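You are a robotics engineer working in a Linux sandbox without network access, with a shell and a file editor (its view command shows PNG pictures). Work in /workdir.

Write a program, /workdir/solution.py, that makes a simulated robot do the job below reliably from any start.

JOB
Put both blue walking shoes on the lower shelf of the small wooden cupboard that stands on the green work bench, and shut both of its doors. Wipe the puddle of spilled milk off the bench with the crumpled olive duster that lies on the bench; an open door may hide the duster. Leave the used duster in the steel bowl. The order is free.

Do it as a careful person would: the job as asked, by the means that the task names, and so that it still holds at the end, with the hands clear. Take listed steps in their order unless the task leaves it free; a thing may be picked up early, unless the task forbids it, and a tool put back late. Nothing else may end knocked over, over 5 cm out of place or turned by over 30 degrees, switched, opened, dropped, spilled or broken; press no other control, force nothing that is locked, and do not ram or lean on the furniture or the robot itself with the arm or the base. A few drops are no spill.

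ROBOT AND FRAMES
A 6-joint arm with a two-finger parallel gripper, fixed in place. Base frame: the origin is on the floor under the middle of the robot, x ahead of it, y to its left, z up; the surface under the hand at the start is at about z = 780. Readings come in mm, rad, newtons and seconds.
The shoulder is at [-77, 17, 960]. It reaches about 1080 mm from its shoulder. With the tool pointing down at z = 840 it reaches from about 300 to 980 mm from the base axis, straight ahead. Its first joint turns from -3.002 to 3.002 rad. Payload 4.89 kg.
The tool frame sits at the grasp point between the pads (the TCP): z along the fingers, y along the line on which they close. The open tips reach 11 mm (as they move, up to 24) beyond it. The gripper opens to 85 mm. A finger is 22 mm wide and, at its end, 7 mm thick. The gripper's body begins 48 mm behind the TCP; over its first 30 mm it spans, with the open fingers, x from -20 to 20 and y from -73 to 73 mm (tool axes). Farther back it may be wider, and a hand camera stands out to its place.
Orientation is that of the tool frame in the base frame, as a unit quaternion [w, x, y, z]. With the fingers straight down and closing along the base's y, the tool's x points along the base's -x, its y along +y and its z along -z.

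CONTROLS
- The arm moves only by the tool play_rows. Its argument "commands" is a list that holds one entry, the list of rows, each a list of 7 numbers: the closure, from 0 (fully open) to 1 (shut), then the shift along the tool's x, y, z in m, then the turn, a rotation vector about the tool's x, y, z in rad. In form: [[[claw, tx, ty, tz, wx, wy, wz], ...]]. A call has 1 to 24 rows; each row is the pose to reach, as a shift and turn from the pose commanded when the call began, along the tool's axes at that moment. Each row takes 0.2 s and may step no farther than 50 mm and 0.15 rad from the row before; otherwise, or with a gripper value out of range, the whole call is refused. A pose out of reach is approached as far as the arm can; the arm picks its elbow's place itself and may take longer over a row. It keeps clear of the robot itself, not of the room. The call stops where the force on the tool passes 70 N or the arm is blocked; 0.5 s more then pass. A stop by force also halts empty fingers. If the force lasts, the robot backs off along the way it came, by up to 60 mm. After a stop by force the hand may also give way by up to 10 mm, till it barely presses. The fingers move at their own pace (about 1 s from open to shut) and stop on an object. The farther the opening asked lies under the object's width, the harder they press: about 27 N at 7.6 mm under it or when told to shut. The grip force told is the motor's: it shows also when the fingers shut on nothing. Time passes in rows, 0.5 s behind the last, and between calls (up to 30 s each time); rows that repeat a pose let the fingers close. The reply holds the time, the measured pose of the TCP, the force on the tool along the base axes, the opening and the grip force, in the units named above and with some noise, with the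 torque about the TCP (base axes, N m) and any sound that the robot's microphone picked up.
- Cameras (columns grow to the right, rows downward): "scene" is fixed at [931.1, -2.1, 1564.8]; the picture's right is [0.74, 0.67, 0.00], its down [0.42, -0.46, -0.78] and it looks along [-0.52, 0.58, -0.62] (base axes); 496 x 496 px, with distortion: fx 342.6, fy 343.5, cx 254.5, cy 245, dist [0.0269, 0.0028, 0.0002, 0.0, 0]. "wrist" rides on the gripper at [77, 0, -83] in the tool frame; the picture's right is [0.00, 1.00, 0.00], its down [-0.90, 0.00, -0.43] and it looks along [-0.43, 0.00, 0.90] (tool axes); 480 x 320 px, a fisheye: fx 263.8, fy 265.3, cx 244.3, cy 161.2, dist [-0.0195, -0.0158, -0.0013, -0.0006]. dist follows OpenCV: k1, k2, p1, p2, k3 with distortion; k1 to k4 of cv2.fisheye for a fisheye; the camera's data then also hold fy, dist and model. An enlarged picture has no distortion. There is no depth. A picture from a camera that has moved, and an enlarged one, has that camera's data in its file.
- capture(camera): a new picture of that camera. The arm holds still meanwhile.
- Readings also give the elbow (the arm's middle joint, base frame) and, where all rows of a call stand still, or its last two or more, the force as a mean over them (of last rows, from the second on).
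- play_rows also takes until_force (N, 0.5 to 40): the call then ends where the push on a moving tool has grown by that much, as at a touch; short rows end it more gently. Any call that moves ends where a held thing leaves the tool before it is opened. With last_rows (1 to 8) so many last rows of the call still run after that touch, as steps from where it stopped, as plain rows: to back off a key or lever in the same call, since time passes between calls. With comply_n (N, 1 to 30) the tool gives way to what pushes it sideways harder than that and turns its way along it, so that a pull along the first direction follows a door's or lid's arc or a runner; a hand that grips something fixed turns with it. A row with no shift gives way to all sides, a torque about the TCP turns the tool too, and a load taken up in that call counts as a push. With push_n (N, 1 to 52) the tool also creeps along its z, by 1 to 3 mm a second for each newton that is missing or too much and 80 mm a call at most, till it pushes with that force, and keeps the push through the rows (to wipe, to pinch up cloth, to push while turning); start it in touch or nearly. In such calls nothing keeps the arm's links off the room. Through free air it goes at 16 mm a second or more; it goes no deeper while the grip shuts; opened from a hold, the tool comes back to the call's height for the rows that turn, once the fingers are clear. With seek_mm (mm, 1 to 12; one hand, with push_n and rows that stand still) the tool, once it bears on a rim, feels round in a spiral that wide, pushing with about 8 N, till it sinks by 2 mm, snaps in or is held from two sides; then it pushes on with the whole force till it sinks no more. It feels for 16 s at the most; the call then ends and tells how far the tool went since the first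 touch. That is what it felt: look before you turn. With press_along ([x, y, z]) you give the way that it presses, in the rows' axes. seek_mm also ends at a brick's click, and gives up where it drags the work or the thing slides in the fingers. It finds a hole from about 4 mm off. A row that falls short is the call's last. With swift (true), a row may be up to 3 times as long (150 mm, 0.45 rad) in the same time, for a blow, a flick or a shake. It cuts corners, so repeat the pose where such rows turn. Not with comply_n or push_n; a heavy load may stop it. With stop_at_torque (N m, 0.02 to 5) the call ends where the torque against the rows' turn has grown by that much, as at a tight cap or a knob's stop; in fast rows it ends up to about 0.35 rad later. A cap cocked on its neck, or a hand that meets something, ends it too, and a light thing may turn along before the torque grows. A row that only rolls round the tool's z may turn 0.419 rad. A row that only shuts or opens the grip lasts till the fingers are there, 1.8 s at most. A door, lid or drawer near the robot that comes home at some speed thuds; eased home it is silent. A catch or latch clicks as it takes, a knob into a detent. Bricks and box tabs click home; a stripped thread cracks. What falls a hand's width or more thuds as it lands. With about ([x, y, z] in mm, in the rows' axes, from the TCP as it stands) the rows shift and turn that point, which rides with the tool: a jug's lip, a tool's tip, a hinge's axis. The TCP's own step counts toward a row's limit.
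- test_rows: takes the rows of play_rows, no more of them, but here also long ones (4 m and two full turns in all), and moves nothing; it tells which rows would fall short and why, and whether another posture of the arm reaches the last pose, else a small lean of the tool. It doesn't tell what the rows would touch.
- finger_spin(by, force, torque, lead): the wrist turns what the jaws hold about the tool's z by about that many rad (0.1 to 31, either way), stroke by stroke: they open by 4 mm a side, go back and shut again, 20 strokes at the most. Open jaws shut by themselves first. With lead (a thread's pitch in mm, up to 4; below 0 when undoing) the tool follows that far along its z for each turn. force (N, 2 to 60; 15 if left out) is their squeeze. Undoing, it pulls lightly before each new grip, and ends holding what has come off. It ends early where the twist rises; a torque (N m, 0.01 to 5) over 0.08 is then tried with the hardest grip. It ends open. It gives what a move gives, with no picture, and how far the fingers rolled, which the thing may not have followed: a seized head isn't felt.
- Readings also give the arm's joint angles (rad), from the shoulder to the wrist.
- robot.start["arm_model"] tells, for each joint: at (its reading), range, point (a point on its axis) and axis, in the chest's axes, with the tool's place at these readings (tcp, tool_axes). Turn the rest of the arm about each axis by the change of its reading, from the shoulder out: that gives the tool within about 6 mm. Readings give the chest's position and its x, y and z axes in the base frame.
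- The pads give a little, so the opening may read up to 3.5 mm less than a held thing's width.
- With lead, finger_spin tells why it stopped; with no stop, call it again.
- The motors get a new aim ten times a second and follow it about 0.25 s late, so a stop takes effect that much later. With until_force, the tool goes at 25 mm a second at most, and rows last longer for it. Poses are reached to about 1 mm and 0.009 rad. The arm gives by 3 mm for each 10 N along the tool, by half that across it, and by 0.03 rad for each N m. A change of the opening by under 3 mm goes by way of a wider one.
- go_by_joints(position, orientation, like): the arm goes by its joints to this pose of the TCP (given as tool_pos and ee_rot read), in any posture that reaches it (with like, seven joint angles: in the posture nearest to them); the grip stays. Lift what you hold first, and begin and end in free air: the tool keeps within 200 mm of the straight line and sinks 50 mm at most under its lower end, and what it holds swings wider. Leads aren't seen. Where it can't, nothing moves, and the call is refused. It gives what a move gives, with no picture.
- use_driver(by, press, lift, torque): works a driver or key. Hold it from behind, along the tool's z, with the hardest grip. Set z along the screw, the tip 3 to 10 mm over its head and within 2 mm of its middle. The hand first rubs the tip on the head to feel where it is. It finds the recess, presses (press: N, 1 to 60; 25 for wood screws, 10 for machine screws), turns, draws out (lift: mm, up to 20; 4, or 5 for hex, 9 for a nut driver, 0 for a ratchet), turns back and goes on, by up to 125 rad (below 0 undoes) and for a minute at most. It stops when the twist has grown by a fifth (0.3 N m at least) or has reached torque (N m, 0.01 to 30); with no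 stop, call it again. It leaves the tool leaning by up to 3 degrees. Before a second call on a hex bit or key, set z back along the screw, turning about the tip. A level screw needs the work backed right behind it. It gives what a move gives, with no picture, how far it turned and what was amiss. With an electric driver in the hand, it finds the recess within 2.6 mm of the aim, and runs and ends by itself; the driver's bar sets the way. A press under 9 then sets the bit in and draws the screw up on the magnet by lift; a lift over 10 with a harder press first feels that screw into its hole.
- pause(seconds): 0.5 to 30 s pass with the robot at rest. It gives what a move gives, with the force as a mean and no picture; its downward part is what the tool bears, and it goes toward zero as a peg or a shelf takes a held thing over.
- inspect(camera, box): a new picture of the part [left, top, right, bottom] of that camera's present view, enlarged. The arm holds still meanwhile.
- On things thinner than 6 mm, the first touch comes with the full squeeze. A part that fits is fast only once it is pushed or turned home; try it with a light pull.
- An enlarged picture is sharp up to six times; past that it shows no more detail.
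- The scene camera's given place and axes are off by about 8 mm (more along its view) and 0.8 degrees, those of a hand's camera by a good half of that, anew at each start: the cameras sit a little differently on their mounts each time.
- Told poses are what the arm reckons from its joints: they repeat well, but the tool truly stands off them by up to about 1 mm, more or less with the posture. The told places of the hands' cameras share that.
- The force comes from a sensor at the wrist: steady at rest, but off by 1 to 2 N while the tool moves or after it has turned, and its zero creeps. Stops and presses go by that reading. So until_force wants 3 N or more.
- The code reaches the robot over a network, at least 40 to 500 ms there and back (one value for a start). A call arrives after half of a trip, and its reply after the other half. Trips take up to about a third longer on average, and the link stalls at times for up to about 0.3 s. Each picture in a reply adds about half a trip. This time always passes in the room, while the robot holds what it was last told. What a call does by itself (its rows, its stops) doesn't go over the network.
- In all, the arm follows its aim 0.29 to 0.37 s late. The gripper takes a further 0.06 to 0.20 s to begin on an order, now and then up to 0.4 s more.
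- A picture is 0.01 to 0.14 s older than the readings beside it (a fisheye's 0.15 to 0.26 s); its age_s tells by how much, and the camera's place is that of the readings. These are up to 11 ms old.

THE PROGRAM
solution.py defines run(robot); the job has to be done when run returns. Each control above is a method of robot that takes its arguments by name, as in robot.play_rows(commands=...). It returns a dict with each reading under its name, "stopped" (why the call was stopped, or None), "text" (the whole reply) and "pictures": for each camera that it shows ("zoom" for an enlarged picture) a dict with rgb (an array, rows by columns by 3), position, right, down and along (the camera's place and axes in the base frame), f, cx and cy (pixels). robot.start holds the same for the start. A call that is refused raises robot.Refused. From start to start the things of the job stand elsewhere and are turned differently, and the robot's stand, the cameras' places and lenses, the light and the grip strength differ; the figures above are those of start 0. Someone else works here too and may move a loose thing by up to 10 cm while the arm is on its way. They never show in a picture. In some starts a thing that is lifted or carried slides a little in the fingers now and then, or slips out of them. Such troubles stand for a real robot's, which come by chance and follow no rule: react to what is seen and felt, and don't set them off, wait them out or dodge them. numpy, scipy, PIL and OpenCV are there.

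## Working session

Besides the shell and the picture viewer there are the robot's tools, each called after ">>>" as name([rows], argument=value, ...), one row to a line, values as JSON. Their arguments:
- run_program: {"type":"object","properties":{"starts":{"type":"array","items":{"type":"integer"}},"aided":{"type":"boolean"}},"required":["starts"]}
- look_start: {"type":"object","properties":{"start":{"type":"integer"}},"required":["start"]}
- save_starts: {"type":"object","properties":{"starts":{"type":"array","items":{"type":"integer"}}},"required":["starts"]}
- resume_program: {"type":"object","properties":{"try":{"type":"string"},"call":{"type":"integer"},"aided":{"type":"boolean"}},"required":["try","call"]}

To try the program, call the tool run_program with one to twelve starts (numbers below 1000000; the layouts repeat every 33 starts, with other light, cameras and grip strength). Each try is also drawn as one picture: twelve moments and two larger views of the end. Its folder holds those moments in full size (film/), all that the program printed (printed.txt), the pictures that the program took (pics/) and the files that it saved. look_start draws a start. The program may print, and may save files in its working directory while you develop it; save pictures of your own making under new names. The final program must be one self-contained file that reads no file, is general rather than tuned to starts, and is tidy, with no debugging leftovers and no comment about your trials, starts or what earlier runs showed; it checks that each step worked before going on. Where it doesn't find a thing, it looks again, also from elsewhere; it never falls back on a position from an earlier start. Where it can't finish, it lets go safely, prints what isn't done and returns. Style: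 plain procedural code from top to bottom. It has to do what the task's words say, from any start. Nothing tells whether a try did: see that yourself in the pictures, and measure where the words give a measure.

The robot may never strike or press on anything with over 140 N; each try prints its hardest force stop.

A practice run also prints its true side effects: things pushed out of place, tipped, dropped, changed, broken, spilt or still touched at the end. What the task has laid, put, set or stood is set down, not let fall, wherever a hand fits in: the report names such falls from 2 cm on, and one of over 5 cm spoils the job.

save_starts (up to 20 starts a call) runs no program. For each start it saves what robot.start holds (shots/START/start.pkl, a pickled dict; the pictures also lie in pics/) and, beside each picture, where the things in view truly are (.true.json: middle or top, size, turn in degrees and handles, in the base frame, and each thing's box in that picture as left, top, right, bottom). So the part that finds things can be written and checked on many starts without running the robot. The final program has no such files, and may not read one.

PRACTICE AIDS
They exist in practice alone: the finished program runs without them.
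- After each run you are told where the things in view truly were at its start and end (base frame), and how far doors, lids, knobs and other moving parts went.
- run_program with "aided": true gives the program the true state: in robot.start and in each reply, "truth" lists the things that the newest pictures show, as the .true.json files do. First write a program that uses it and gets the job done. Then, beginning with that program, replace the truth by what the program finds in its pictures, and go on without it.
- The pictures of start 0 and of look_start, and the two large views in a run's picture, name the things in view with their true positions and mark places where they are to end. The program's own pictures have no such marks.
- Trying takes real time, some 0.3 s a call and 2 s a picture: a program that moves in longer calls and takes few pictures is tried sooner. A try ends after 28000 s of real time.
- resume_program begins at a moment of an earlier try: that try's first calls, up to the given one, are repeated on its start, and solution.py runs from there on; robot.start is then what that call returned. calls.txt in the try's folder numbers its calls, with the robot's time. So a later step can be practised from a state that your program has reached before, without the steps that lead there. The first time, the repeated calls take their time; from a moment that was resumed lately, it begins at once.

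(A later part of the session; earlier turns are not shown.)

```bash
cd /workdir && cat parts/p1.py
```

```text
"""Shelve both blue shoes, shut the cupboard, wipe up the milk, leave the duster in the bowl.

Lengths are in mm and angles in degrees, joint angles in rad. Once the cupboard is found,
all is reckoned in its frame: the origin on the floor midway between the hinges, x to the
right, y into the cupboard.

A hand pose is (x, y, z, heading, tilt): the fingers lean from straight down by the tilt
toward the heading, and they close level, across the heading.
A shoe is (x, y, heading): its middle, and the way that its toe points.
A solid is (x, y, heading, half length, half width, rounding, bottom, top).
"""
from collections import namedtuple
from itertools import combinations, product

import cv2
import numpy as np
from scipy import ndimage
from scipy.optimize import least_squares
from scipy.sparse.csgraph import dijkstra
from scipy.spatial import ConvexHull
from scipy.spatial.transform import Rotation
from scipy.special import expit

UP = np.array([0.0, 0.0, 1.0])
BENCH = 780.0                       # height of the bench
SHELF, SHELF_FRONT = 798.0, 11.0    # height and front edge of the lower shelf
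CUPBOARD_TOP = 1240.0
HINGE, DOOR_WIDTH, DOOR_HALF = 270.0, 268.0, 9.0
LEFT, RIGHT = -1, 1
BOWL_RADIUS, BOWL_RIM = 85.0, 846.0
SHOE_HALF = 125.0
OPEN = 85.0
HAND_CAMERA, CAMERA_LEAN = np.array([77.0, 0.0, -84.0]), 25.5
CARRY = 40.0                        # a carried shoe's sole over the bench
STOWED = 32.0                       # least y of any part of a shelved shoe

state = {}


# ---------------------------------------------------------------- geometry

def toward(heading):
    """Level unit vectors for headings."""
    angle = np.radians(heading)
    return np.stack([np.cos(angle), np.sin(angle), np.zeros_like(angle)], -1)


def turned(heading):
    """The matrix of a turn about the vertical."""
    return np.column_stack([toward(heading), toward(heading + 90.0), UP])


def wrapped(angle):
    return (angle + 180.0) % 360.0 - 180.0


def grid(*values):
    """Every combination of the values, one in each row."""
    return np.array(list(product(*values)), float)


def hand_axes(poses):
    """The tool's x, y and z axes, as columns, for hand poses."""
    ahead, tilt = toward(poses[..., 3]), np.radians(poses[..., 4:5])
    x = -ahead * np.cos(tilt) - UP * np.sin(tilt)
    z = ahead * np.sin(tilt) - UP * np.cos(tilt)
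    return np.stack([x, np.cross(z, x), z], -1)


def shifted(poses, by):
    """Hand poses moved without a turn."""
    moved = np.array(poses, float)
    moved[..., :3] += by
    return moved


def block(x0, x1, y0, y1, bottom, top):
    return [(x0 + x1) / 2, (y0 + y1) / 2, 0, (x1 - x0) / 2, (y1 - y0) / 2, 0, bottom, top]


def post(x, y, radius, bottom, top):
    return [x, y, 0, 0, 0, radius, bottom, top]


def door_point(side, angle, along, out):
    """The place so far along a door from its hinge, and so far out of its middle plane."""
    cos, sin = np.cos(np.radians(angle)), np.sin(np.radians(angle))
    return np.stack([side * (HINGE - along * cos + out * sin), -along * sin - out * cos], -1)


def door_solids(side, angle):
    """A door's leaf and its handle."""
    leaf, handle = door_point(side, angle, DOOR_WIDTH / 2, 0), door_point(side, angle, 220, 25)
    return [[*leaf, side * angle, DOOR_WIDTH / 2, DOOR_HALF, 0, BENCH + 4, CUPBOARD_TOP - 20],
            [*handle, side * angle, 8, 22, 0, 905, 1055]]


def carcass_solids():
    """The cupboard's sides, its back, its laden upper shelf and its top."""
    return [block(-280, -262, SHELF_FRONT, 390, BENCH, CUPBOARD_TOP),
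            block(262, 280, SHELF_FRONT, 390, BENCH, CUPBOARD_TOP),
            block(-280, 280, 375, 390, BENCH, CUPBOARD_TOP),
            block(-280, 280, 38, 390, 1012, CUPBOARD_TOP),
            block(-280, 280, -DOOR_HALF, 390, CUPBOARD_TOP - 18, CUPBOARD_TOP)]


def cupboard_solids():
    doors = [solid for side, angle in state["doors"].items() for solid in door_solids(side, angle)]
    return carcass_solids() + doors


def shoe_floor(shoe):
    """The height of a shoe's sole, which rises as the shoe gets onto the shelf."""
    return np.interp(shoe[1], [SHELF_FRONT - 110, SHELF_FRONT], [BENCH, SHELF])


def shoe_solids(shoe):
    """A standing shoe's rear and front."""
    floor = shoe_floor(shoe)
    rear, front = shoe[:2] - 45 * toward(shoe[2])[:2], shoe[:2] + 58 * toward(shoe[2])[:2]
    return [[*rear, shoe[2], 45, 0, 35, floor, floor + 78],
            [*front, shoe[2], 24, 0, 44, floor, floor + 64]]


def room_solids(shoes=None, doors=True):
    """What the arm has to keep off: its own stand, the furniture, the bowl and the shoes."""
    solids = [block(-1500, 1500, state["bench_front"], 450, 0, BENCH)]
    for x, y, heading, *shape in ([10, -44, 0, 145, 180, 0, 0, 797], post(60, 0, 66, 797, 1030),
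                                  post(-92, -158, 30, 797, 1500),
                                  [-50, -160, 15, 45, 125, 0, 1480, 1580]):
        solids.append([*from_base([x, y, 0])[:2], heading - state["yaw"], *shape])
    if not state["surveyed"]:
        return solids + [block(-420, 420, -350, 450, BENCH, CUPBOARD_TOP + 30)]
    solids += cupboard_solids() if doors else carcass_solids()
    solids += [block(-280, 280, SHELF_FRONT, 390, BENCH, SHELF),
               block(-1500, -280, 0, 450, BENCH, 1080), block(280, 1500, 0, 450, BENCH, 1080),
               block(-280, 280, 30, 390, CUPBOARD_TOP, CUPBOARD_TOP + 40)]
    if state["bowl"] is not None:
        solids.append(post(*state["bowl"], BOWL_RADIUS + 3, BENCH, BOWL_RIM))
    for shoe in state["shoes"] if shoes is None else shoes:
        solids += shoe_solids(shoe)
    return solids


def distance_to(points, solids):
    """How far points lie from the nearest of the solids; negative inside."""
    x, y, heading, length, width, rounding, bottom, top = np.array(solids, np.float32).T
    points = np.asarray(points, np.float32)
    dx, dy, z = points[..., 0:1] - x, points[..., 1:2] - y, points[..., 2:3]
    cos, sin = np.cos(np.radians(heading)), np.sin(np.radians(heading))

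    def beyond(a, b):
        outside = np.sqrt(np.maximum(a, 0) ** 2 + np.maximum(b, 0) ** 2)
        return outside + np.minimum(np.maximum(a, b), 0)

    flat = beyond(abs(dx * cos + dy * sin) - length, abs(dy * cos - dx * sin) - width) - rounding
    return beyond(flat, np.maximum(bottom - z, z - top)).min(-1)


def ray_lengths(origin, rays, solids):
    """How far rays go till they meet one of the (unrounded) solids; infinite if never."""
    nearest = np.full(rays.shape[:-1], np.inf, np.float32)
    for x, y, heading, length, width, _, bottom, top in solids:
        axes = turned(heading)
        start = ((origin - [x, y, (bottom + top) / 2]) @ axes).astype(np.float32)
        way = (rays @ axes + 1e-9).astype(np.float32)
        enter, leave = 0.0, np.inf
        for k, half in enumerate((length, width, (top - bottom) / 2)):
            one, two = (-half - start[..., k]) / way[..., k], (half - start[..., k]) / way[..., k]
            enter = np.maximum(enter, np.minimum(one, two))
            leave = np.minimum(leave, np.maximum(one, two))
        nearest = np.where(enter < leave, np.minimum(nearest, enter), nearest)
    return nearest


def from_base(point):
    return (np.asarray(point, float) - state["origin"]) @ turned(state["yaw"])


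# ---------------------------------------------------------------- the arm's shape and reach

def measure_arm(start):
    """The links' lengths and the joints' ranges, from the robot's model of itself."""
    model = start["arm_model"]
    point, left = np.array(model["point"]), np.array(model["axis"][1])

    def span(i, j):
        step = point[j] - point[i]
        return np.linalg.norm(step - left * (step @ left))

    return {"foot": point[0] + start["chest position"], "upper": span(1, 3), "fore": span(3, 4),
            "side": (point[5] - point[0]) @ left,
            "link": (point[6] - point[5]) @ -np.array(model["axis"][5]),
            "hand": (np.array(model["tcp"]) - point[5]) @ np.array(model["axis"][6]),
            "range": np.delete(np.array(model["range"]), 2, 0)}


def posture(poses):
    """For hand poses: the joint angles, the joints' places, and the reach to spare."""
    arm, axes = state["arm"], hand_axes(poses)
    foot, upper, fore = from_base(arm["foot"]), arm["upper"], arm["fore"]
    x, z = axes[..., 0], axes[..., 2]
    wrist = poses[:, :3] - arm["hand"] * z
    out = wrist - foot
    swing = np.degrees(np.arctan2(out[:, 1], out[:, 0])
                       - np.arcsin(np.minimum(arm["side"] / np.hypot(out[:, 0], out[:, 1]), 1)))
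    ahead, left = toward(swing), toward(swing + 90)
    bend = np.arccos((z * left).sum(1).clip(-0.9999, 0.9999))
    link = np.cross(z, left) / np.sin(bend)[:, None]
    knuckle = wrist - arm["link"] * link
    forearm_end = knuckle - arm["side"] * left
    far, high = ((forearm_end - foot) * ahead).sum(1), forearm_end[:, 2] - foot[2]
    stretch = np.hypot(far, high)
    fold = np.arccos(((stretch ** 2 - upper ** 2 - fore ** 2) / (2 * upper * fore)).clip(-1, 1))
    lift = np.arctan2(far, high) - np.arctan2(fore * np.sin(fold), upper + fore * np.cos(fold))
    pitch = lift + fold - np.arctan2(-link[:, 2], (link * ahead).sum(1))
    roll = np.arctan2(-(x * np.cross(z, link)).sum(1), -(x * link).sum(1))
    elbow = foot + upper * (np.sin(lift)[:, None] * ahead + np.cos(lift)[:, None] * UP)
    angles = np.column_stack([np.radians(wrapped(swing + state["yaw"])), lift, fold, pitch, bend,
                              roll])
    places = {"shoulder": foot + arm["side"] * left, "upper_end": elbow + arm["side"] * left,
              "elbow": elbow, "forearm_end": forearm_end, "knuckle": knuckle, "wrist": wrist}
    return angles, places, upper + fore - stretch


def hand_balls(opening):
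    """Balls (x, y, z, radius in the tool frame) that fill the hand; the fingertips come first."""
    half, tip = opening / 2, 24 - 13 * (opening / OPEN) ** 3
    balls = [[x, side * (half + 2), tip - back, 7]
             for x in (-5, 5) for side in (-1, 1) for back in (7, 20)]
    for side in (-1, 1):
        balls += [[0, side * (half + 4), tip - 42, 16], [0, side * (0.5 * half + 33), -62, 20]]
    balls += [[0, 0, -72, 26], [0, 0, -105, 41], [0, 0, -145, 41], [0, 0, -190, 42],
              [0, 0, -270, 42], [82, 0, -93, 24], [55, 0, -98, 12], [-46, 0, -85, 28]]
    return np.array(balls, float)


def clearance(poses, solids, opening=OPEN, load=None, tips=True):
    """The least room that arm, hand and load have at each pose; joint limits count as walls."""
    poses = np.atleast_2d(poses)
    angles, at, spare = posture(poses)
    balls = hand_balls(opening)[0 if tips else 8:]
    hand_count = len(balls)
    if load is not None:
        balls = np.vstack([balls, load])
    centres = poses[:, None, :3] + balls[:, :3] @ hand_axes(poses).transpose(0, 2, 1)
    links = [("wrist", "knuckle", (0, 0.5, 1, 1.35), 44), ("knuckle", "forearm_end", (0.5, 1.2), 44),
             ("forearm_end", "elbow", (0, 0.15, 0.3, 0.45, 0.6, 0.75), 46),
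             ("elbow", "upper_end", (0, 0.5, 1), 66), ("upper_end", "shoulder", (0.25, 0.5), 56)]
    on_links = [at[a] + part * (at[b] - at[a]) for a, b, parts, _ in links for part in parts]
    centres = np.concatenate([centres, np.stack(on_links, 1)], 1)
    radii = np.r_[balls[:, 3], [radius for _, _, parts, radius in links for _ in parts]]
    room = (distance_to(centres, solids) - radii).min(1)

    near_tool = slice(0, len(balls) + 4)
    for a, b, radius, part in (("shoulder", "upper_end", 62, near_tool),
                               ("elbow", "forearm_end", 46, slice(0, hand_count))):
        along, to = (at[b] - at[a])[:, None], centres[:, part] - at[a][:, None]
        share = ((to * along).sum(2) / (along * along).sum(2)).clip(0, 1)
        apart = np.linalg.norm(to - share[..., None] * along, axis=2)
        room = np.minimum(room, (apart - radii[part] - radius).min(1))
    if load is not None:
        middle = centres[:, hand_count:len(balls), 1].mean(1)
        room = np.minimum(room, middle - state["bench_front"] - 25)

    low, high = state["arm"]["range"].T.copy()
    low[2], low[4], high[4] = -1, 0.35, 2.6
    in_range = np.minimum(angles - low, high - angles).min(1)
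    return np.minimum(room, np.minimum(200 * in_range, 4 * spare))


# ---------------------------------------------------------------- routes

def apart(a, b):
    """How far two hand poses lie apart, a degree counting as 3 mm."""
    return np.linalg.norm((np.asarray(a) - b) * [1, 1, 1, 3, 3], axis=-1)


def between(a, b, step=12.0):
    """Poses on the straight way from a to b, with both ends."""
    return np.linspace(a, b, int(apart(a, b) / step) + 2)


def unwound(poses):
    """The same poses with the headings counted as the last joint has to turn for them."""
    poses = np.array(poses, float)
    angles = posture(np.atleast_2d(poses))[0]
    natural = np.degrees(angles[:, 0] - angles[:, 5]) - state["yaw"]
    natural = natural.reshape(poses.shape[:-1])
    poses[..., 3] = natural + wrapped(poses[..., 3] - natural)
    return poses


def find_route(start, goal, room_at, stops, margin):
    """The shortest chain of straight moves by way of some of the stops, or None.

    The margin shrinks near an end that has less room itself."""
    ends = unwound([start, goal])
    end_room = room_at(ends)

    def has_room(poses):
        wanted = np.minimum(margin, (end_room - 2 + 0.15 * apart(poses[:, None], ends)).min(1))
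        return room_at(poses) >= wanted

    if has_room(between(*ends)).all():
        return ends
    stops = unwound(stops)
    nodes = np.vstack([ends, stops[has_room(stops)][:160]])
    length = apart(nodes[:, None], nodes) + 15
    linked = length <= np.sort(length, 1)[:, min(18, len(nodes) - 1), None]
    linked[:2] = True
    length[~(linked | linked.T)] = 0
    checked = set()
    for _ in range(500):
        before = dijkstra(length, indices=1, return_predecessors=True)[1]
        if before[0] < 0:
            return None
        chain = [0]
        while chain[-1] != 1:
            chain.append(before[chain[-1]])
        for i, j in zip(chain, chain[1:]):
            if (i, j) not in checked and not has_room(between(nodes[i], nodes[j])).all():
                length[i, j] = length[j, i] = 0
                break
            checked.add((i, j))
        else:
            return nodes[chain]
    return None


def free_route(start, goal, solids, opening, load=None):
    """A route through the air, well over whatever lies on the bench."""
    ends, random = unwound([start, goal]), state["random"]
    stops = [shifted(end, rise * UP - back * toward(90.0)) for end in ends
             for rise, back in product((0, 50, 120, 220, 400), (0, 80, 200)) if rise or back]
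    low, high = ends.min(0) - [250, 250, 0, 35, 20], ends.max(0) + [250, 150, 0, 35, 15]
    low[2], high[2] = BENCH + 150, CUPBOARD_TOP + 150
    stops = np.vstack([stops, random.uniform(low, high, (500, 5))])
    for margin in (22, 10):
        route = find_route(start, goal, lambda poses: clearance(poses, solids, opening, load),
                           stops, margin)
        if route is not None:
            return route
    return None


# ---------------------------------------------------------------- moving

def keep(reading):
    state["reading"] = reading
    return reading


def tool_now():
    """The tool's place and axes as last read."""
    w, x, y, z = state["reading"]["ee_rot"]
    axes = Rotation.from_quat([x, y, z, w]).as_matrix()
    return from_base(state["reading"]["tool_pos"]), turned(state["yaw"]).T @ axes


def hand_now():
    place, axes = tool_now()
    heading = np.degrees(np.arctan2(-axes[0, 1], axes[1, 1]))
    tilt = np.degrees(np.arctan2(axes[:, 2] @ toward(heading), -axes[2, 2]))
    return unwound([*place, heading, tilt])


def width_now():
    return state["reading"]["width"]


def play(poses, **options):
    """Run through poses, one for each row. Tells whether all rows ran to their end."""
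    closure = 1 - state["opening"] / OPEN
    for first in range(0, len(poses), 24):
        part = np.array(poses[first:first + 24])
        place, axes = tool_now()
        shifts = (part[:, :3] - place) @ axes / 1000
        turns = Rotation.from_matrix(axes.T @ hand_axes(part)).as_rotvec()
        rows = np.column_stack([np.full(len(part), closure), shifts, turns])
        if keep(state["robot"].play_rows(commands=[rows.tolist()], **options))["stopped"]:
            return False
    return True


def follow(route, step=42.0, **options):
    """Move from here through the poses of a route. Tells whether the hand got to its end."""
    poses, last = [], hand_now()
    for pose in np.atleast_2d(route).astype(float):
        pose[3] = unwound(pose)[3]
        if apart(last, pose) > 4:
            poses += [*between(last, pose, min(step, 22.0) if apart(last, pose) < 60 else step)[1:]]
            poses += [pose]
        else:
            poses += [] if poses else [pose]
        last = pose
    return play(fine_turns(poses), **options) and apart(hand_now(), last) < 12


def fine_turns(poses):
    """The same way, with more rows wherever one row would turn the tool too far."""
    rows, last = [], hand_now()
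    for pose in poses:
        count = int(np.hypot(*(pose - last)[3:]) / 7.5) + 1
        rows += [*np.linspace(last, pose, count + 1)[1:]]
        last = pose
    return rows


def set_opening(opening):
    state["opening"] = opening
    play([hand_now()])


def travel(goal, load=None):
    """Go to a pose by a clear route. Tells whether the hand got there."""
    for _ in range(2):
        route = free_route(hand_now(), goal, room_solids(), width_now(), load)
        if route is None:
            return False
        if follow(route[1:]):
            return True
    return False
```

```bash
cd /workdir && cat parts/p2a.py parts/p2b.py
```

```text
# ---------------------------------------------------------------- pictures

def disc(across):
    return cv2.getStructuringElement(cv2.MORPH_ELLIPSE, (int(across) | 1,) * 2)


def pixel_rays(picture):
    """The unit ray of each pixel, in the camera's axes."""
    rows, columns = np.indices(picture["rgb"].shape[:2])
    x, y = (columns - picture["cx"]) / picture["f"], (rows - picture["cy"]) / picture["fy"]
    angles, fisheye = np.linspace(0, 1.3, 300), picture["model"] == "fisheye"
    plain = angles if fisheye else np.tan(angles)
    terms = [1, *picture["dist"][:4 if fisheye else 2]]
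    radii = np.maximum.accumulate(plain * np.polyval(terms[::-1], plain ** 2))
    radius = np.hypot(x, y) + 1e-9
    angle = np.interp(radius, radii, angles)
    return np.dstack([x / radius * np.sin(angle), y / radius * np.sin(angle), np.cos(angle)])


def view_of(reading, camera):
    """A picture with its rays, and with masks that sort its pixels by colour.

    Colours are told from the bench's green, which takes out the camera's cast."""
    picture = reading["pictures"][camera]
    logs = np.log(cv2.GaussianBlur(picture["rgb"].astype(np.float32), (0, 0), 0.9) + 8)
    light = logs[..., 1]
    red, blue = logs[..., 0] - light, logs[..., 2] - light
    if camera not in state["green"]:
        greenish = (red < 0.02) & (red + blue < -0.17) & (light < 5)
        state["green"][camera] = [np.median(part[greenish]) for part in (red, blue, light)] \
            if greenish.mean() > 0.03 else [-0.09, -0.19, 4.4]
    red, blue = red - state["green"][camera][0], blue - state["green"][camera][1]
    green = (red < 0.075) & (red + blue < 0.13) & (blue - red < 0.2) & (blue > -0.25)
    light = light - (np.median(light[green]) if green.mean() > 0.05 else state["green"][camera][2])
    free = np.ones(light.shape, bool)
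    if camera == "wrist":
        gap = 0.85 * width_now() - 10 if width_now() > 60 else 0
        free[178:, abs(np.arange(light.shape[1]) - picture["cx"]) > gap] = False
    pale = (light > 0.45) & (blue > 0.03) & (blue - red < 0.2) & (red < 0.2)
    standing_out = cv2.morphologyEx(light, cv2.MORPH_TOPHAT, disc(25)) > 0.22
    return {"picture": picture, "camera": camera, "rays": pixel_rays(picture), "free": free,
            "green": green, "blue": blue - red > 0.32, "dark": light < -0.55,
            "wood": (red > 0.19) & (blue < 0.14) & (light < 0.6),
            "pale": pale, "smear": pale | standing_out & (light > 0.2) & (red < 0.15),
            "olive": (red > 0.07) & (red < 0.26) & (blue < 0.06) & (blue > -0.2) & (light < 0.8),
            "tan": (red > 0.3) & (light > 0.2)}


def camera_of(view, mount=None):
    """A view's camera: its place and its axes, corrected for how the hand camera truly sits."""
    picture = view["picture"]
    axes = turned(state["yaw"]).T @ np.column_stack([picture[k] for k in ("right", "down", "along")])
    place = from_base(picture["position"])
    if view["camera"] == "wrist":
        mount = state["mount"] if mount is None else mount
        place, axes = place + axes @ mount[:3], axes @ Rotation.from_rotvec(mount[3:]).as_matrix()
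    return place, axes


def rays_of(view, chosen):
    """The camera's place and the rays of the chosen pixels."""
    place, axes = camera_of(view)
    return place, view["rays"][chosen] @ axes.T


def thinned(mask, step):
    """A mask cut down to every so many rows and columns."""
    kept = np.zeros_like(mask)
    kept[::step, ::step] = mask[::step, ::step]
    return kept


def calibrate(views):
    """Find how the hand camera sits on its mount, from features that several views share."""
    sift, features, pairs = cv2.SIFT_create(contrastThreshold=0.01), [], []
    for view in views:
        grey = cv2.cvtColor(view["picture"]["rgb"], cv2.COLOR_RGB2GRAY)
        points, marks = sift.detectAndCompute(grey, view["free"].astype(np.uint8))
        if len(points) > 10:
            at = np.array([point.pt[::-1] for point in points]).T
            rays = [ndimage.map_coordinates(view["rays"][..., k], at, order=1) for k in range(3)]
            features.append((view, np.column_stack(rays), marks))
    for (one, rays1, marks1), (two, rays2, marks2) in combinations(features, 2):
        matches = [(a.queryIdx, a.trainIdx) for a, b in cv2.BFMatcher().knnMatch(marks1, marks2, k=2)
                   if a.distance < 0.8 * b.distance]
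        if matches and np.linalg.norm(camera_of(one)[0] - camera_of(two)[0]) > 30:
            first, second = np.array(matches).T
            pairs.append((one, rays1[first], two, rays2[second]))
    if not pairs:
        return
    likely = np.array([3, 3, 3, 0.005, 0.005, 0.005])

    def misses(mount):
        """By how many pixels the two rays of each feature miss each other."""
        parts = []
        for one, rays1, two, rays2 in pairs:
            (place1, axes1), (place2, axes2) = camera_of(one, mount), camera_of(two, mount)
            a, b, line = rays1 @ axes1.T, rays2 @ axes2.T, place2 - place1
            spread = np.linalg.norm(np.hstack([np.cross(a, line), np.cross(b, line)]), axis=1)
            parts.append(one["picture"]["f"] * (np.cross(a, b) @ line) / spread)
        return np.concatenate(parts)

    for limit in (6, 2.5, 1.2):
        good = abs(misses(state["mount"])) < limit
        state["mount"] = likely * least_squares(lambda x: np.r_[2 * misses(x * likely)[good], x],
                                                state["mount"] / likely, loss="soft_l1").x


def outside(place, rays, corners):
    """By what angle rays pass outside the outline of a convex body; negative inside."""
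    planes = ConvexHull(np.vstack([corners - place, np.zeros(3)])).equations
    return (rays @ planes[abs(planes[:, 3]) < 1e-6, :3].T).max(1, initial=-1)


def fit_outline(samples, outline, guess, scale, blurs):
    """Move a model till its outline parts the rays that show the thing from those that don't.

    A sample is (camera's place, rays, whether each shows the thing). Gives the model's
    figures, and the share of its own and the thing's rays on which the two agree."""
    guess, scale = np.array(guess, float), np.array(scale, float)
    shown = np.concatenate([sample[2] for sample in samples])

    def beyond(change):
        return np.concatenate([outline(guess + change * scale, *sample[:2]) for sample in samples])

    change = np.zeros(len(guess))
    for blur in blurs:
        change = least_squares(lambda x: np.r_[expit(-beyond(x) / blur) - shown, 0.3 * x], change,
                               ftol=1e-3, max_nfev=20).x
    inside = beyond(change) < 0
    return guess + change * scale, (inside & shown).sum() / max((inside | shown).sum(), 1)


# ---------------------------------------------------------------- finding the cupboard

def corners_of(solid):
    x, y, heading, length, width, _, bottom, top = solid
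    return grid((-length, length), (-width, width), (bottom, top)) @ turned(heading).T + [x, y, 0]


def cupboard_outline(figures, place, rays):
    """The outline of the cupboard's wood, for its shift, its turn and its doors' angles."""
    x, y, turn, left, right = figures
    place, rays = (place - [x, y, 0]) @ turned(turn), rays @ turned(turn)
    parts = [block(-280, 280, SHELF_FRONT, 390, BENCH, CUPBOARD_TOP), carcass_solids()[-1],
             door_solids(LEFT, left)[0], door_solids(RIGHT, right)[0]]
    wood = np.min([outside(place, rays, corners_of(part)) for part in parts], 0)
    if place[2] < CUPBOARD_TOP + 5:
        return wood
    return np.maximum(wood, -outside(place, rays, corners_of(parts[1])[1::2]))


def wood_sample(view, step):
    """The camera's place, rays to wood or to what is plainly not wood, and which they are."""
    chosen = thinned(view["free"] & (view["wood"] | view["green"] | view["pale"]), step)
    return (*rays_of(view, chosen), view["wood"][chosen])


def fit_cupboard(views, blurs, loose=1.0):
    """Refine the frame and the doors' angles. Tells how well the cupboard fits the views."""
    guess, samples = [0, 0, 0, state["doors"][LEFT], state["doors"][RIGHT]], []
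    for view in views:
        place, rays, wood = wood_sample(view, 3 if min(blurs) < 0.005 else 5)
        beyond = cupboard_outline(guess, place, rays)
        near = (abs(beyond) < 5 * max(blurs)) | ((beyond < 0) & (np.arange(len(rays)) % 8 == 0))
        samples.append((place, rays[near], wood[near]))
    (x, y, turn, left, right), fit = fit_outline(samples, cupboard_outline, guess,
                                                 [20 * loose, 20 * loose, 2 * loose, 10, 10], blurs)
    state.update(origin=state["origin"] + turned(state["yaw"]) @ [x, y, 0], yaw=state["yaw"] + turn,
                 doors={LEFT: left, RIGHT: right})
    return fit


def measure_doors(views):
    """Note for each door the angle at which the cupboard's outline fits the views best."""
    samples, angles = [wood_sample(view, 4) for view in views], np.arange(0.0, 116.0)
    for side, before in state["doors"].items():
        misses = 0.5 * abs(angles - before)
        for place, rays, wood in samples:
            rest = cupboard_outline([0, 0, 0, *({**state["doors"], side: 0}[k] for k in (LEFT, RIGHT))],
                                    place, rays)
            rays, wood = rays[rest > 0], wood[rest > 0]
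            misses += [((outside(place, rays, corners_of(door_solids(side, angle)[0])) < 0) != wood).sum()
                       for angle in angles]
        state["doors"][side] = angles[misses.argmin()]


def search_cupboard(views):
    """Try every stand in front of an open cupboard, and take the frame that explains the views."""
    state.update(origin=np.zeros(3), yaw=0.0, doors={LEFT: 90.0, RIGHT: 90.0})
    stands = grid(np.arange(-900, 901, 60), np.arange(-1200, -599, 60), [0]).astype(np.float32)
    yaws = np.arange(-180, 180, 7.5)
    body = [block(-280, 280, 0, 390, BENCH, CUPBOARD_TOP), door_solids(LEFT, 90)[0],
            door_solids(RIGHT, 90)[0]]
    score = np.zeros((len(yaws), len(stands)))
    for view in views:
        chosen = thinned(view["free"], 16)
        wood, green, pale = (view[name][chosen] * 1.0 for name in ("wood", "green", "pale"))
        place, rays = rays_of(view, chosen)
        for k, yaw in enumerate(yaws):
            places = (stands + place @ turned(yaw))[:, None].astype(np.float32)
            ways = (rays @ turned(yaw)).astype(np.float32)
            length = ray_lengths(places, ways, body)
            hit = np.isfinite(length)
            on_top = hit & (place[2] + np.where(hit, length, 0) * ways[:, 2] > CUPBOARD_TOP - 1)
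            y = places[..., 1] + ways[:, 1] * (BENCH - place[2]) / np.minimum(ways[:, 2], -1e-3)
            on_bench = ~hit & (y > -400) & (y < 300)
            score[k] += ((hit & ~on_top) @ (wood - green - 0.4 * pale)
                         + (on_top | on_bench) @ (0.5 * green - 0.5 * wood - 0.3 * pale))
    k, n = np.unravel_index(score.argmax(), score.shape)
    state.update(yaw=yaws[k], origin=-turned(yaws[k]) @ stands[n])
    fit_cupboard(views, (0.04, 0.02), 3)
    return fit_cupboard(views, (0.015, 0.006))


# ---------------------------------------------------------------- finding things on the bench

CELL = 5.0
CELLS = np.dstack(np.meshgrid(np.arange(-900, 700, CELL), np.arange(-750, 400, CELL))) + CELL / 2

# The corners, on one side of its middle line, of a shoe's rear, its front and its opening.
SHOE_PARTS = [np.vstack([side, np.multiply(side, [1, -1, 1])]) for side in (
    [(-128, 0, 2), (-122, 21, 4), (-99, 35, 10), (-55, 30, 6), (12, 30, 7), (-125, 11, 39),
     (-109, 28, 40), (-42, 35, 45), (-120, 9, 81), (-98, 26, 72), (-45, 30, 66), (13, 22, 73)],
    [(-12, 37, 13), (41, 45, 6), (78, 46, 8), (111, 36, 9), (128, 17, 15), (36, 44, 34),
     (98, 31, 32), (119, 8, 34), (35, 31, 55), (10, 9, 74), (60, 10, 58), (97, 13, 49)],
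    [(-113, 5, 78), (-98, 15, 74), (-72, 21, 66), (-35, 19, 68), (-13, 10, 72), (-7, 3, 75)])]


def top_view(views, masks, height):
    """Masks laid on a level plane: the share of each cell that they cover, and the cells seen."""
    sums = np.zeros((2, *CELLS.shape[:2]))
    for view, mask in zip(views, masks):
        place, rays = rays_of(view, view["free"])
        length = (height - place[2]) / np.minimum(rays[:, 2], -1e-3)
        good = (rays[:, 2] < -0.4) & (length > 0) & (ray_lengths(place, rays, cupboard_solids()) > length)
        column, row = ((place[:2] + length[:, None] * rays[:, :2] - CELLS[0, 0]) / CELL).round().T
        good &= (row >= 0) & (row < CELLS.shape[0]) & (column >= 0) & (column < CELLS.shape[1])
        cells = row[good].astype(int), column[good].astype(int)
        np.add.at(sums[0], cells, mask[view["free"]][good])
        np.add.at(sums[1], cells, 1)
    covered, seen = ndimage.gaussian_filter(sums, (0, 0.7, 0.7))
    return covered / np.maximum(seen, 0.03), seen > 0.03


def cells_near(solids, reach):
    """The cells that lie within reach of solids that stand on the bench."""
    if not solids:
        return np.zeros(CELLS.shape[:2], bool)
    return distance_to(np.dstack([CELLS, np.full(CELLS.shape[:2], SHELF + 10)]), solids) < reach


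def bare_bench():
    """The cells of the bench in front of the cupboard that no shoe or door stands on."""
    taken = cupboard_solids() + [solid for shoe in state["shoes"] for solid in shoe_solids(shoe)]
    return (CELLS[..., 1] > state["bench_front"] + 8) & (CELLS[..., 1] < 0) & ~cells_near(taken, 18)


def patches(mask, narrowest):
    """The connected patches of a top view that are at least so wide, the largest first."""
    opened = cv2.morphologyEx(mask.astype(np.uint8), cv2.MORPH_OPEN, disc(narrowest / CELL))
    labels, count = ndimage.label(opened)
    return sorted((labels == k + 1 for k in range(count)), key=np.sum, reverse=True)


def area_of(patch):
    return patch.sum() * CELL ** 2


def find_bench_front(views):
    green, seen = top_view(views, [view["green"] for view in views], BENCH)
    middle = abs(CELLS[0, :, 0]) < 450
    rows = green[:, middle].sum(1) > 0.25 * np.maximum(seen[:, middle].sum(1), 20)
    ys = CELLS[:, 0, 1]
    return ys[~rows & (ys < -DOOR_WIDTH)].max(initial=ys[0]) + CELL / 2


def find_litter(views):
    """Solids round the other things on the bench: low ones for the bright, tall for the dark."""
    solids, bare = [], bare_bench()
    for top, masks in ((45, [view["pale"] | view["tan"] for view in views]),
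                       (80, [~(view["pale"] | view["wood"] | view["green"] | view["blue"] | view["olive"])
                             for view in views])):
        for patch in patches((top_view(views, masks, BENCH + top / 3)[0] > 0.5) & bare, 20):
            (x, y), (length, width), heading = cv2.minAreaRect(CELLS[patch].astype(np.float32))
            rounding = min(length, width) / 3
            solids.append([x, y, heading, length / 2 - rounding, width / 2 - rounding, rounding + CELL,
                           BENCH, BENCH + top])
    return solids


def find_bowl(views):
    """The middle of the round, bright thing of the bowl's size, or None."""
    other, seen = top_view(views, [~view["green"] for view in views], BOWL_RIM)
    pale = top_view(views, [view["pale"] for view in views], BOWL_RIM)[0]
    radius = np.hypot(*np.mgrid[-24:25, -24:25]) * CELL
    inner, rim, ring = (zone / zone.sum() for zone in (
        radius < 60, abs(radius - BOWL_RADIUS + 12) < 10, abs(radius - BOWL_RADIUS - 16) < 12))
    score = (cv2.filter2D(other, -1, rim) + cv2.filter2D(seen - other, -1, ring)
             + np.minimum(cv2.filter2D(pale, -1, inner), 0.5))
    score[~bare_bench()] = 0
    return CELLS.reshape(-1, 2)[score.argmax()] if score.max() > 1.75 else None


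def loose_cells():
    """The bare bench without the bowl."""
    if state["bowl"] is None:
        return bare_bench()
    return bare_bench() & (np.linalg.norm(CELLS - state["bowl"], axis=2) > BOWL_RADIUS + 8)


def patch_on_bench(views, masks, height, least, most):
    """The cells of the largest patch of such an area that has the green bench round it, or None."""
    green, seen = top_view(views, [view["green"] for view in views], height)
    for patch in patches((top_view(views, masks, height)[0] > 0.55) & loose_cells(), 30):
        around = ndimage.binary_dilation(patch, disc(9)) & ~ndimage.binary_dilation(patch, disc(5))
        if least < area_of(patch) < most and green[around].sum() > 0.6 * seen[around].sum():
            return CELLS[patch]
    return None


def find_puddle(views):
    return patch_on_bench(views, [view["pale"] & ~view["green"] for view in views], BENCH, 1500, 16000)


def find_duster(views):
    return patch_on_bench(views, [view["olive"] & ~view["wood"] for view in views], BENCH + 25, 5000, 60000)


def find_smears(views, puddle):
    """The cells round the puddle's place that still show milk; None if too few are seen."""
    milk, seen = top_view(views, [view["smear"] for view in views], BENCH)
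    zone = loose_cells() & (np.linalg.norm(CELLS - puddle.mean(0), axis=2) < 110)
    return CELLS[zone & (milk > 0.3)] if seen[zone].mean() > 0.9 else None


def shoe_outline(shoe, place, rays):
    axes = turned(shoe[2])
    place, rays = (place - [*shoe[:2], shoe_floor(shoe)]) @ axes, rays @ axes
    rear, front, opening = (outside(place, rays, part) for part in SHOE_PARTS)
    return np.maximum(np.minimum(rear, front), -opening)


def shoe_sample(view):
    """The camera's place, the rays that tell a shoe's blue from the rest, and which are blue.

    Also gives how far each ray gets. Soles, laces and the cupboard's shadow are left out."""
    over = max(camera_of(view)[0][2] - BENCH - 40, 100)
    plain = view["blue"] | view["green"] | view["wood"] | view["olive"] | view["dark"]
    trim = (cv2.dilate(view["blue"].astype(np.uint8), disc(11000 / over)) > 0) & ~plain
    chosen = thinned(view["free"] & ~trim, 2 if over > 300 else 3)
    place, rays = rays_of(view, chosen)
    depth = place[1] + rays[:, 1] * (SHELF + 45 - place[2]) / np.minimum(rays[:, 2], -1e-3)
    lit = (depth < 210) | ~view["dark"][chosen]
    length = ray_lengths(place, rays, cupboard_solids()).clip(0, 5000)
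    return place, rays[lit], view["blue"][chosen][lit], length[lit]


def fit_shoe(samples, guess, others, blurs):
    """Fit a shoe to what the other shoes leave of the samples. Gives its place and how well it fits."""
    nearby = []
    for place, rays, blue, length in samples:
        far = np.linalg.norm(place - [*guess[:2], BENCH + 40])
        hidden = (length < far - 60) | (length < far + 200) & (place[2] + length * rays[:, 2] > 885)
        near = (shoe_outline(guess, place, rays) < 0.02 + 3 * max(blurs)) & ~hidden
        for other in others:
            near[near] = shoe_outline(other, place, rays[near]) > 0.008
        every = np.flatnonzero(near)[::near.sum() // (2500 if min(blurs) < 0.01 else 500) + 1]
        nearby.append((place, rays[every], blue[every]))
    if sum(sample[2].sum() for sample in nearby) < 25:
        return np.array(guess, float), 0.0
    return fit_outline(nearby, shoe_outline, guess, [15, 15, 8], blurs)


def stands_apart(shoe, others):
    return all(np.linalg.norm((shoe - other)[:2]) > 50 for other in others)


def find_shoes(views):
    """The blue shoes that the views show well and whole, and those that they only hint at."""
    def best(fits):
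        return max(fits, key=lambda fitted: fitted[1])

    samples = [shoe_sample(view) for view in views]
    blue, seen = top_view(views, [view["blue"] for view in views], BENCH + 55)
    blue[(CELLS[..., 1] < state["bench_front"] - 60) | (abs(CELLS[..., 0]) > 600)] = 0
    around, shoes = np.dstack([*np.mgrid[-28:29, -28:29][::-1] * CELL, np.full((57, 57), SHELF + 20)]), []
    while len(shoes) < 2 and area_of(blue) > 1500:
        guesses = []
        for heading in np.arange(0, 180, 22.5):
            gap = distance_to(around, shoe_solids(np.array([0, 0, heading])))
            score = cv2.filter2D(blue, -1, (gap < 0) - 0.3 * (gap < 20))
            guesses += [np.r_[CELLS.reshape(-1, 2)[score.argmax()], heading + flip] for flip in (0, 180)]
        rough = best(fit_shoe(samples, guess, shoes, (0.025, 0.012)) for guess in guesses)[0]
        shoe = fit_shoe(samples, rough, shoes, (0.012, 0.005))[0]
        if not stands_apart(shoe, shoes):
            break
        shoes.append(shoe)
        blue[cells_near(shoe_solids(shoe), 15)] = 0
    sure, hinted = [], []
    for k, shoe in enumerate(shoes):
        shoes[k], fit = fit_shoe(samples, shoe, shoes[:k] + shoes[k + 1:], (0.008, 0.004))
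        covered = cells_near(shoe_solids(shoes[k]), 0)
        whole = (seen | (CELLS[..., 1] > 150))[covered].sum() > 0.9 * covered.sum()
        (sure if fit > 0.8 and whole else hinted).append(shoes[k])
    return sure, hinted
```

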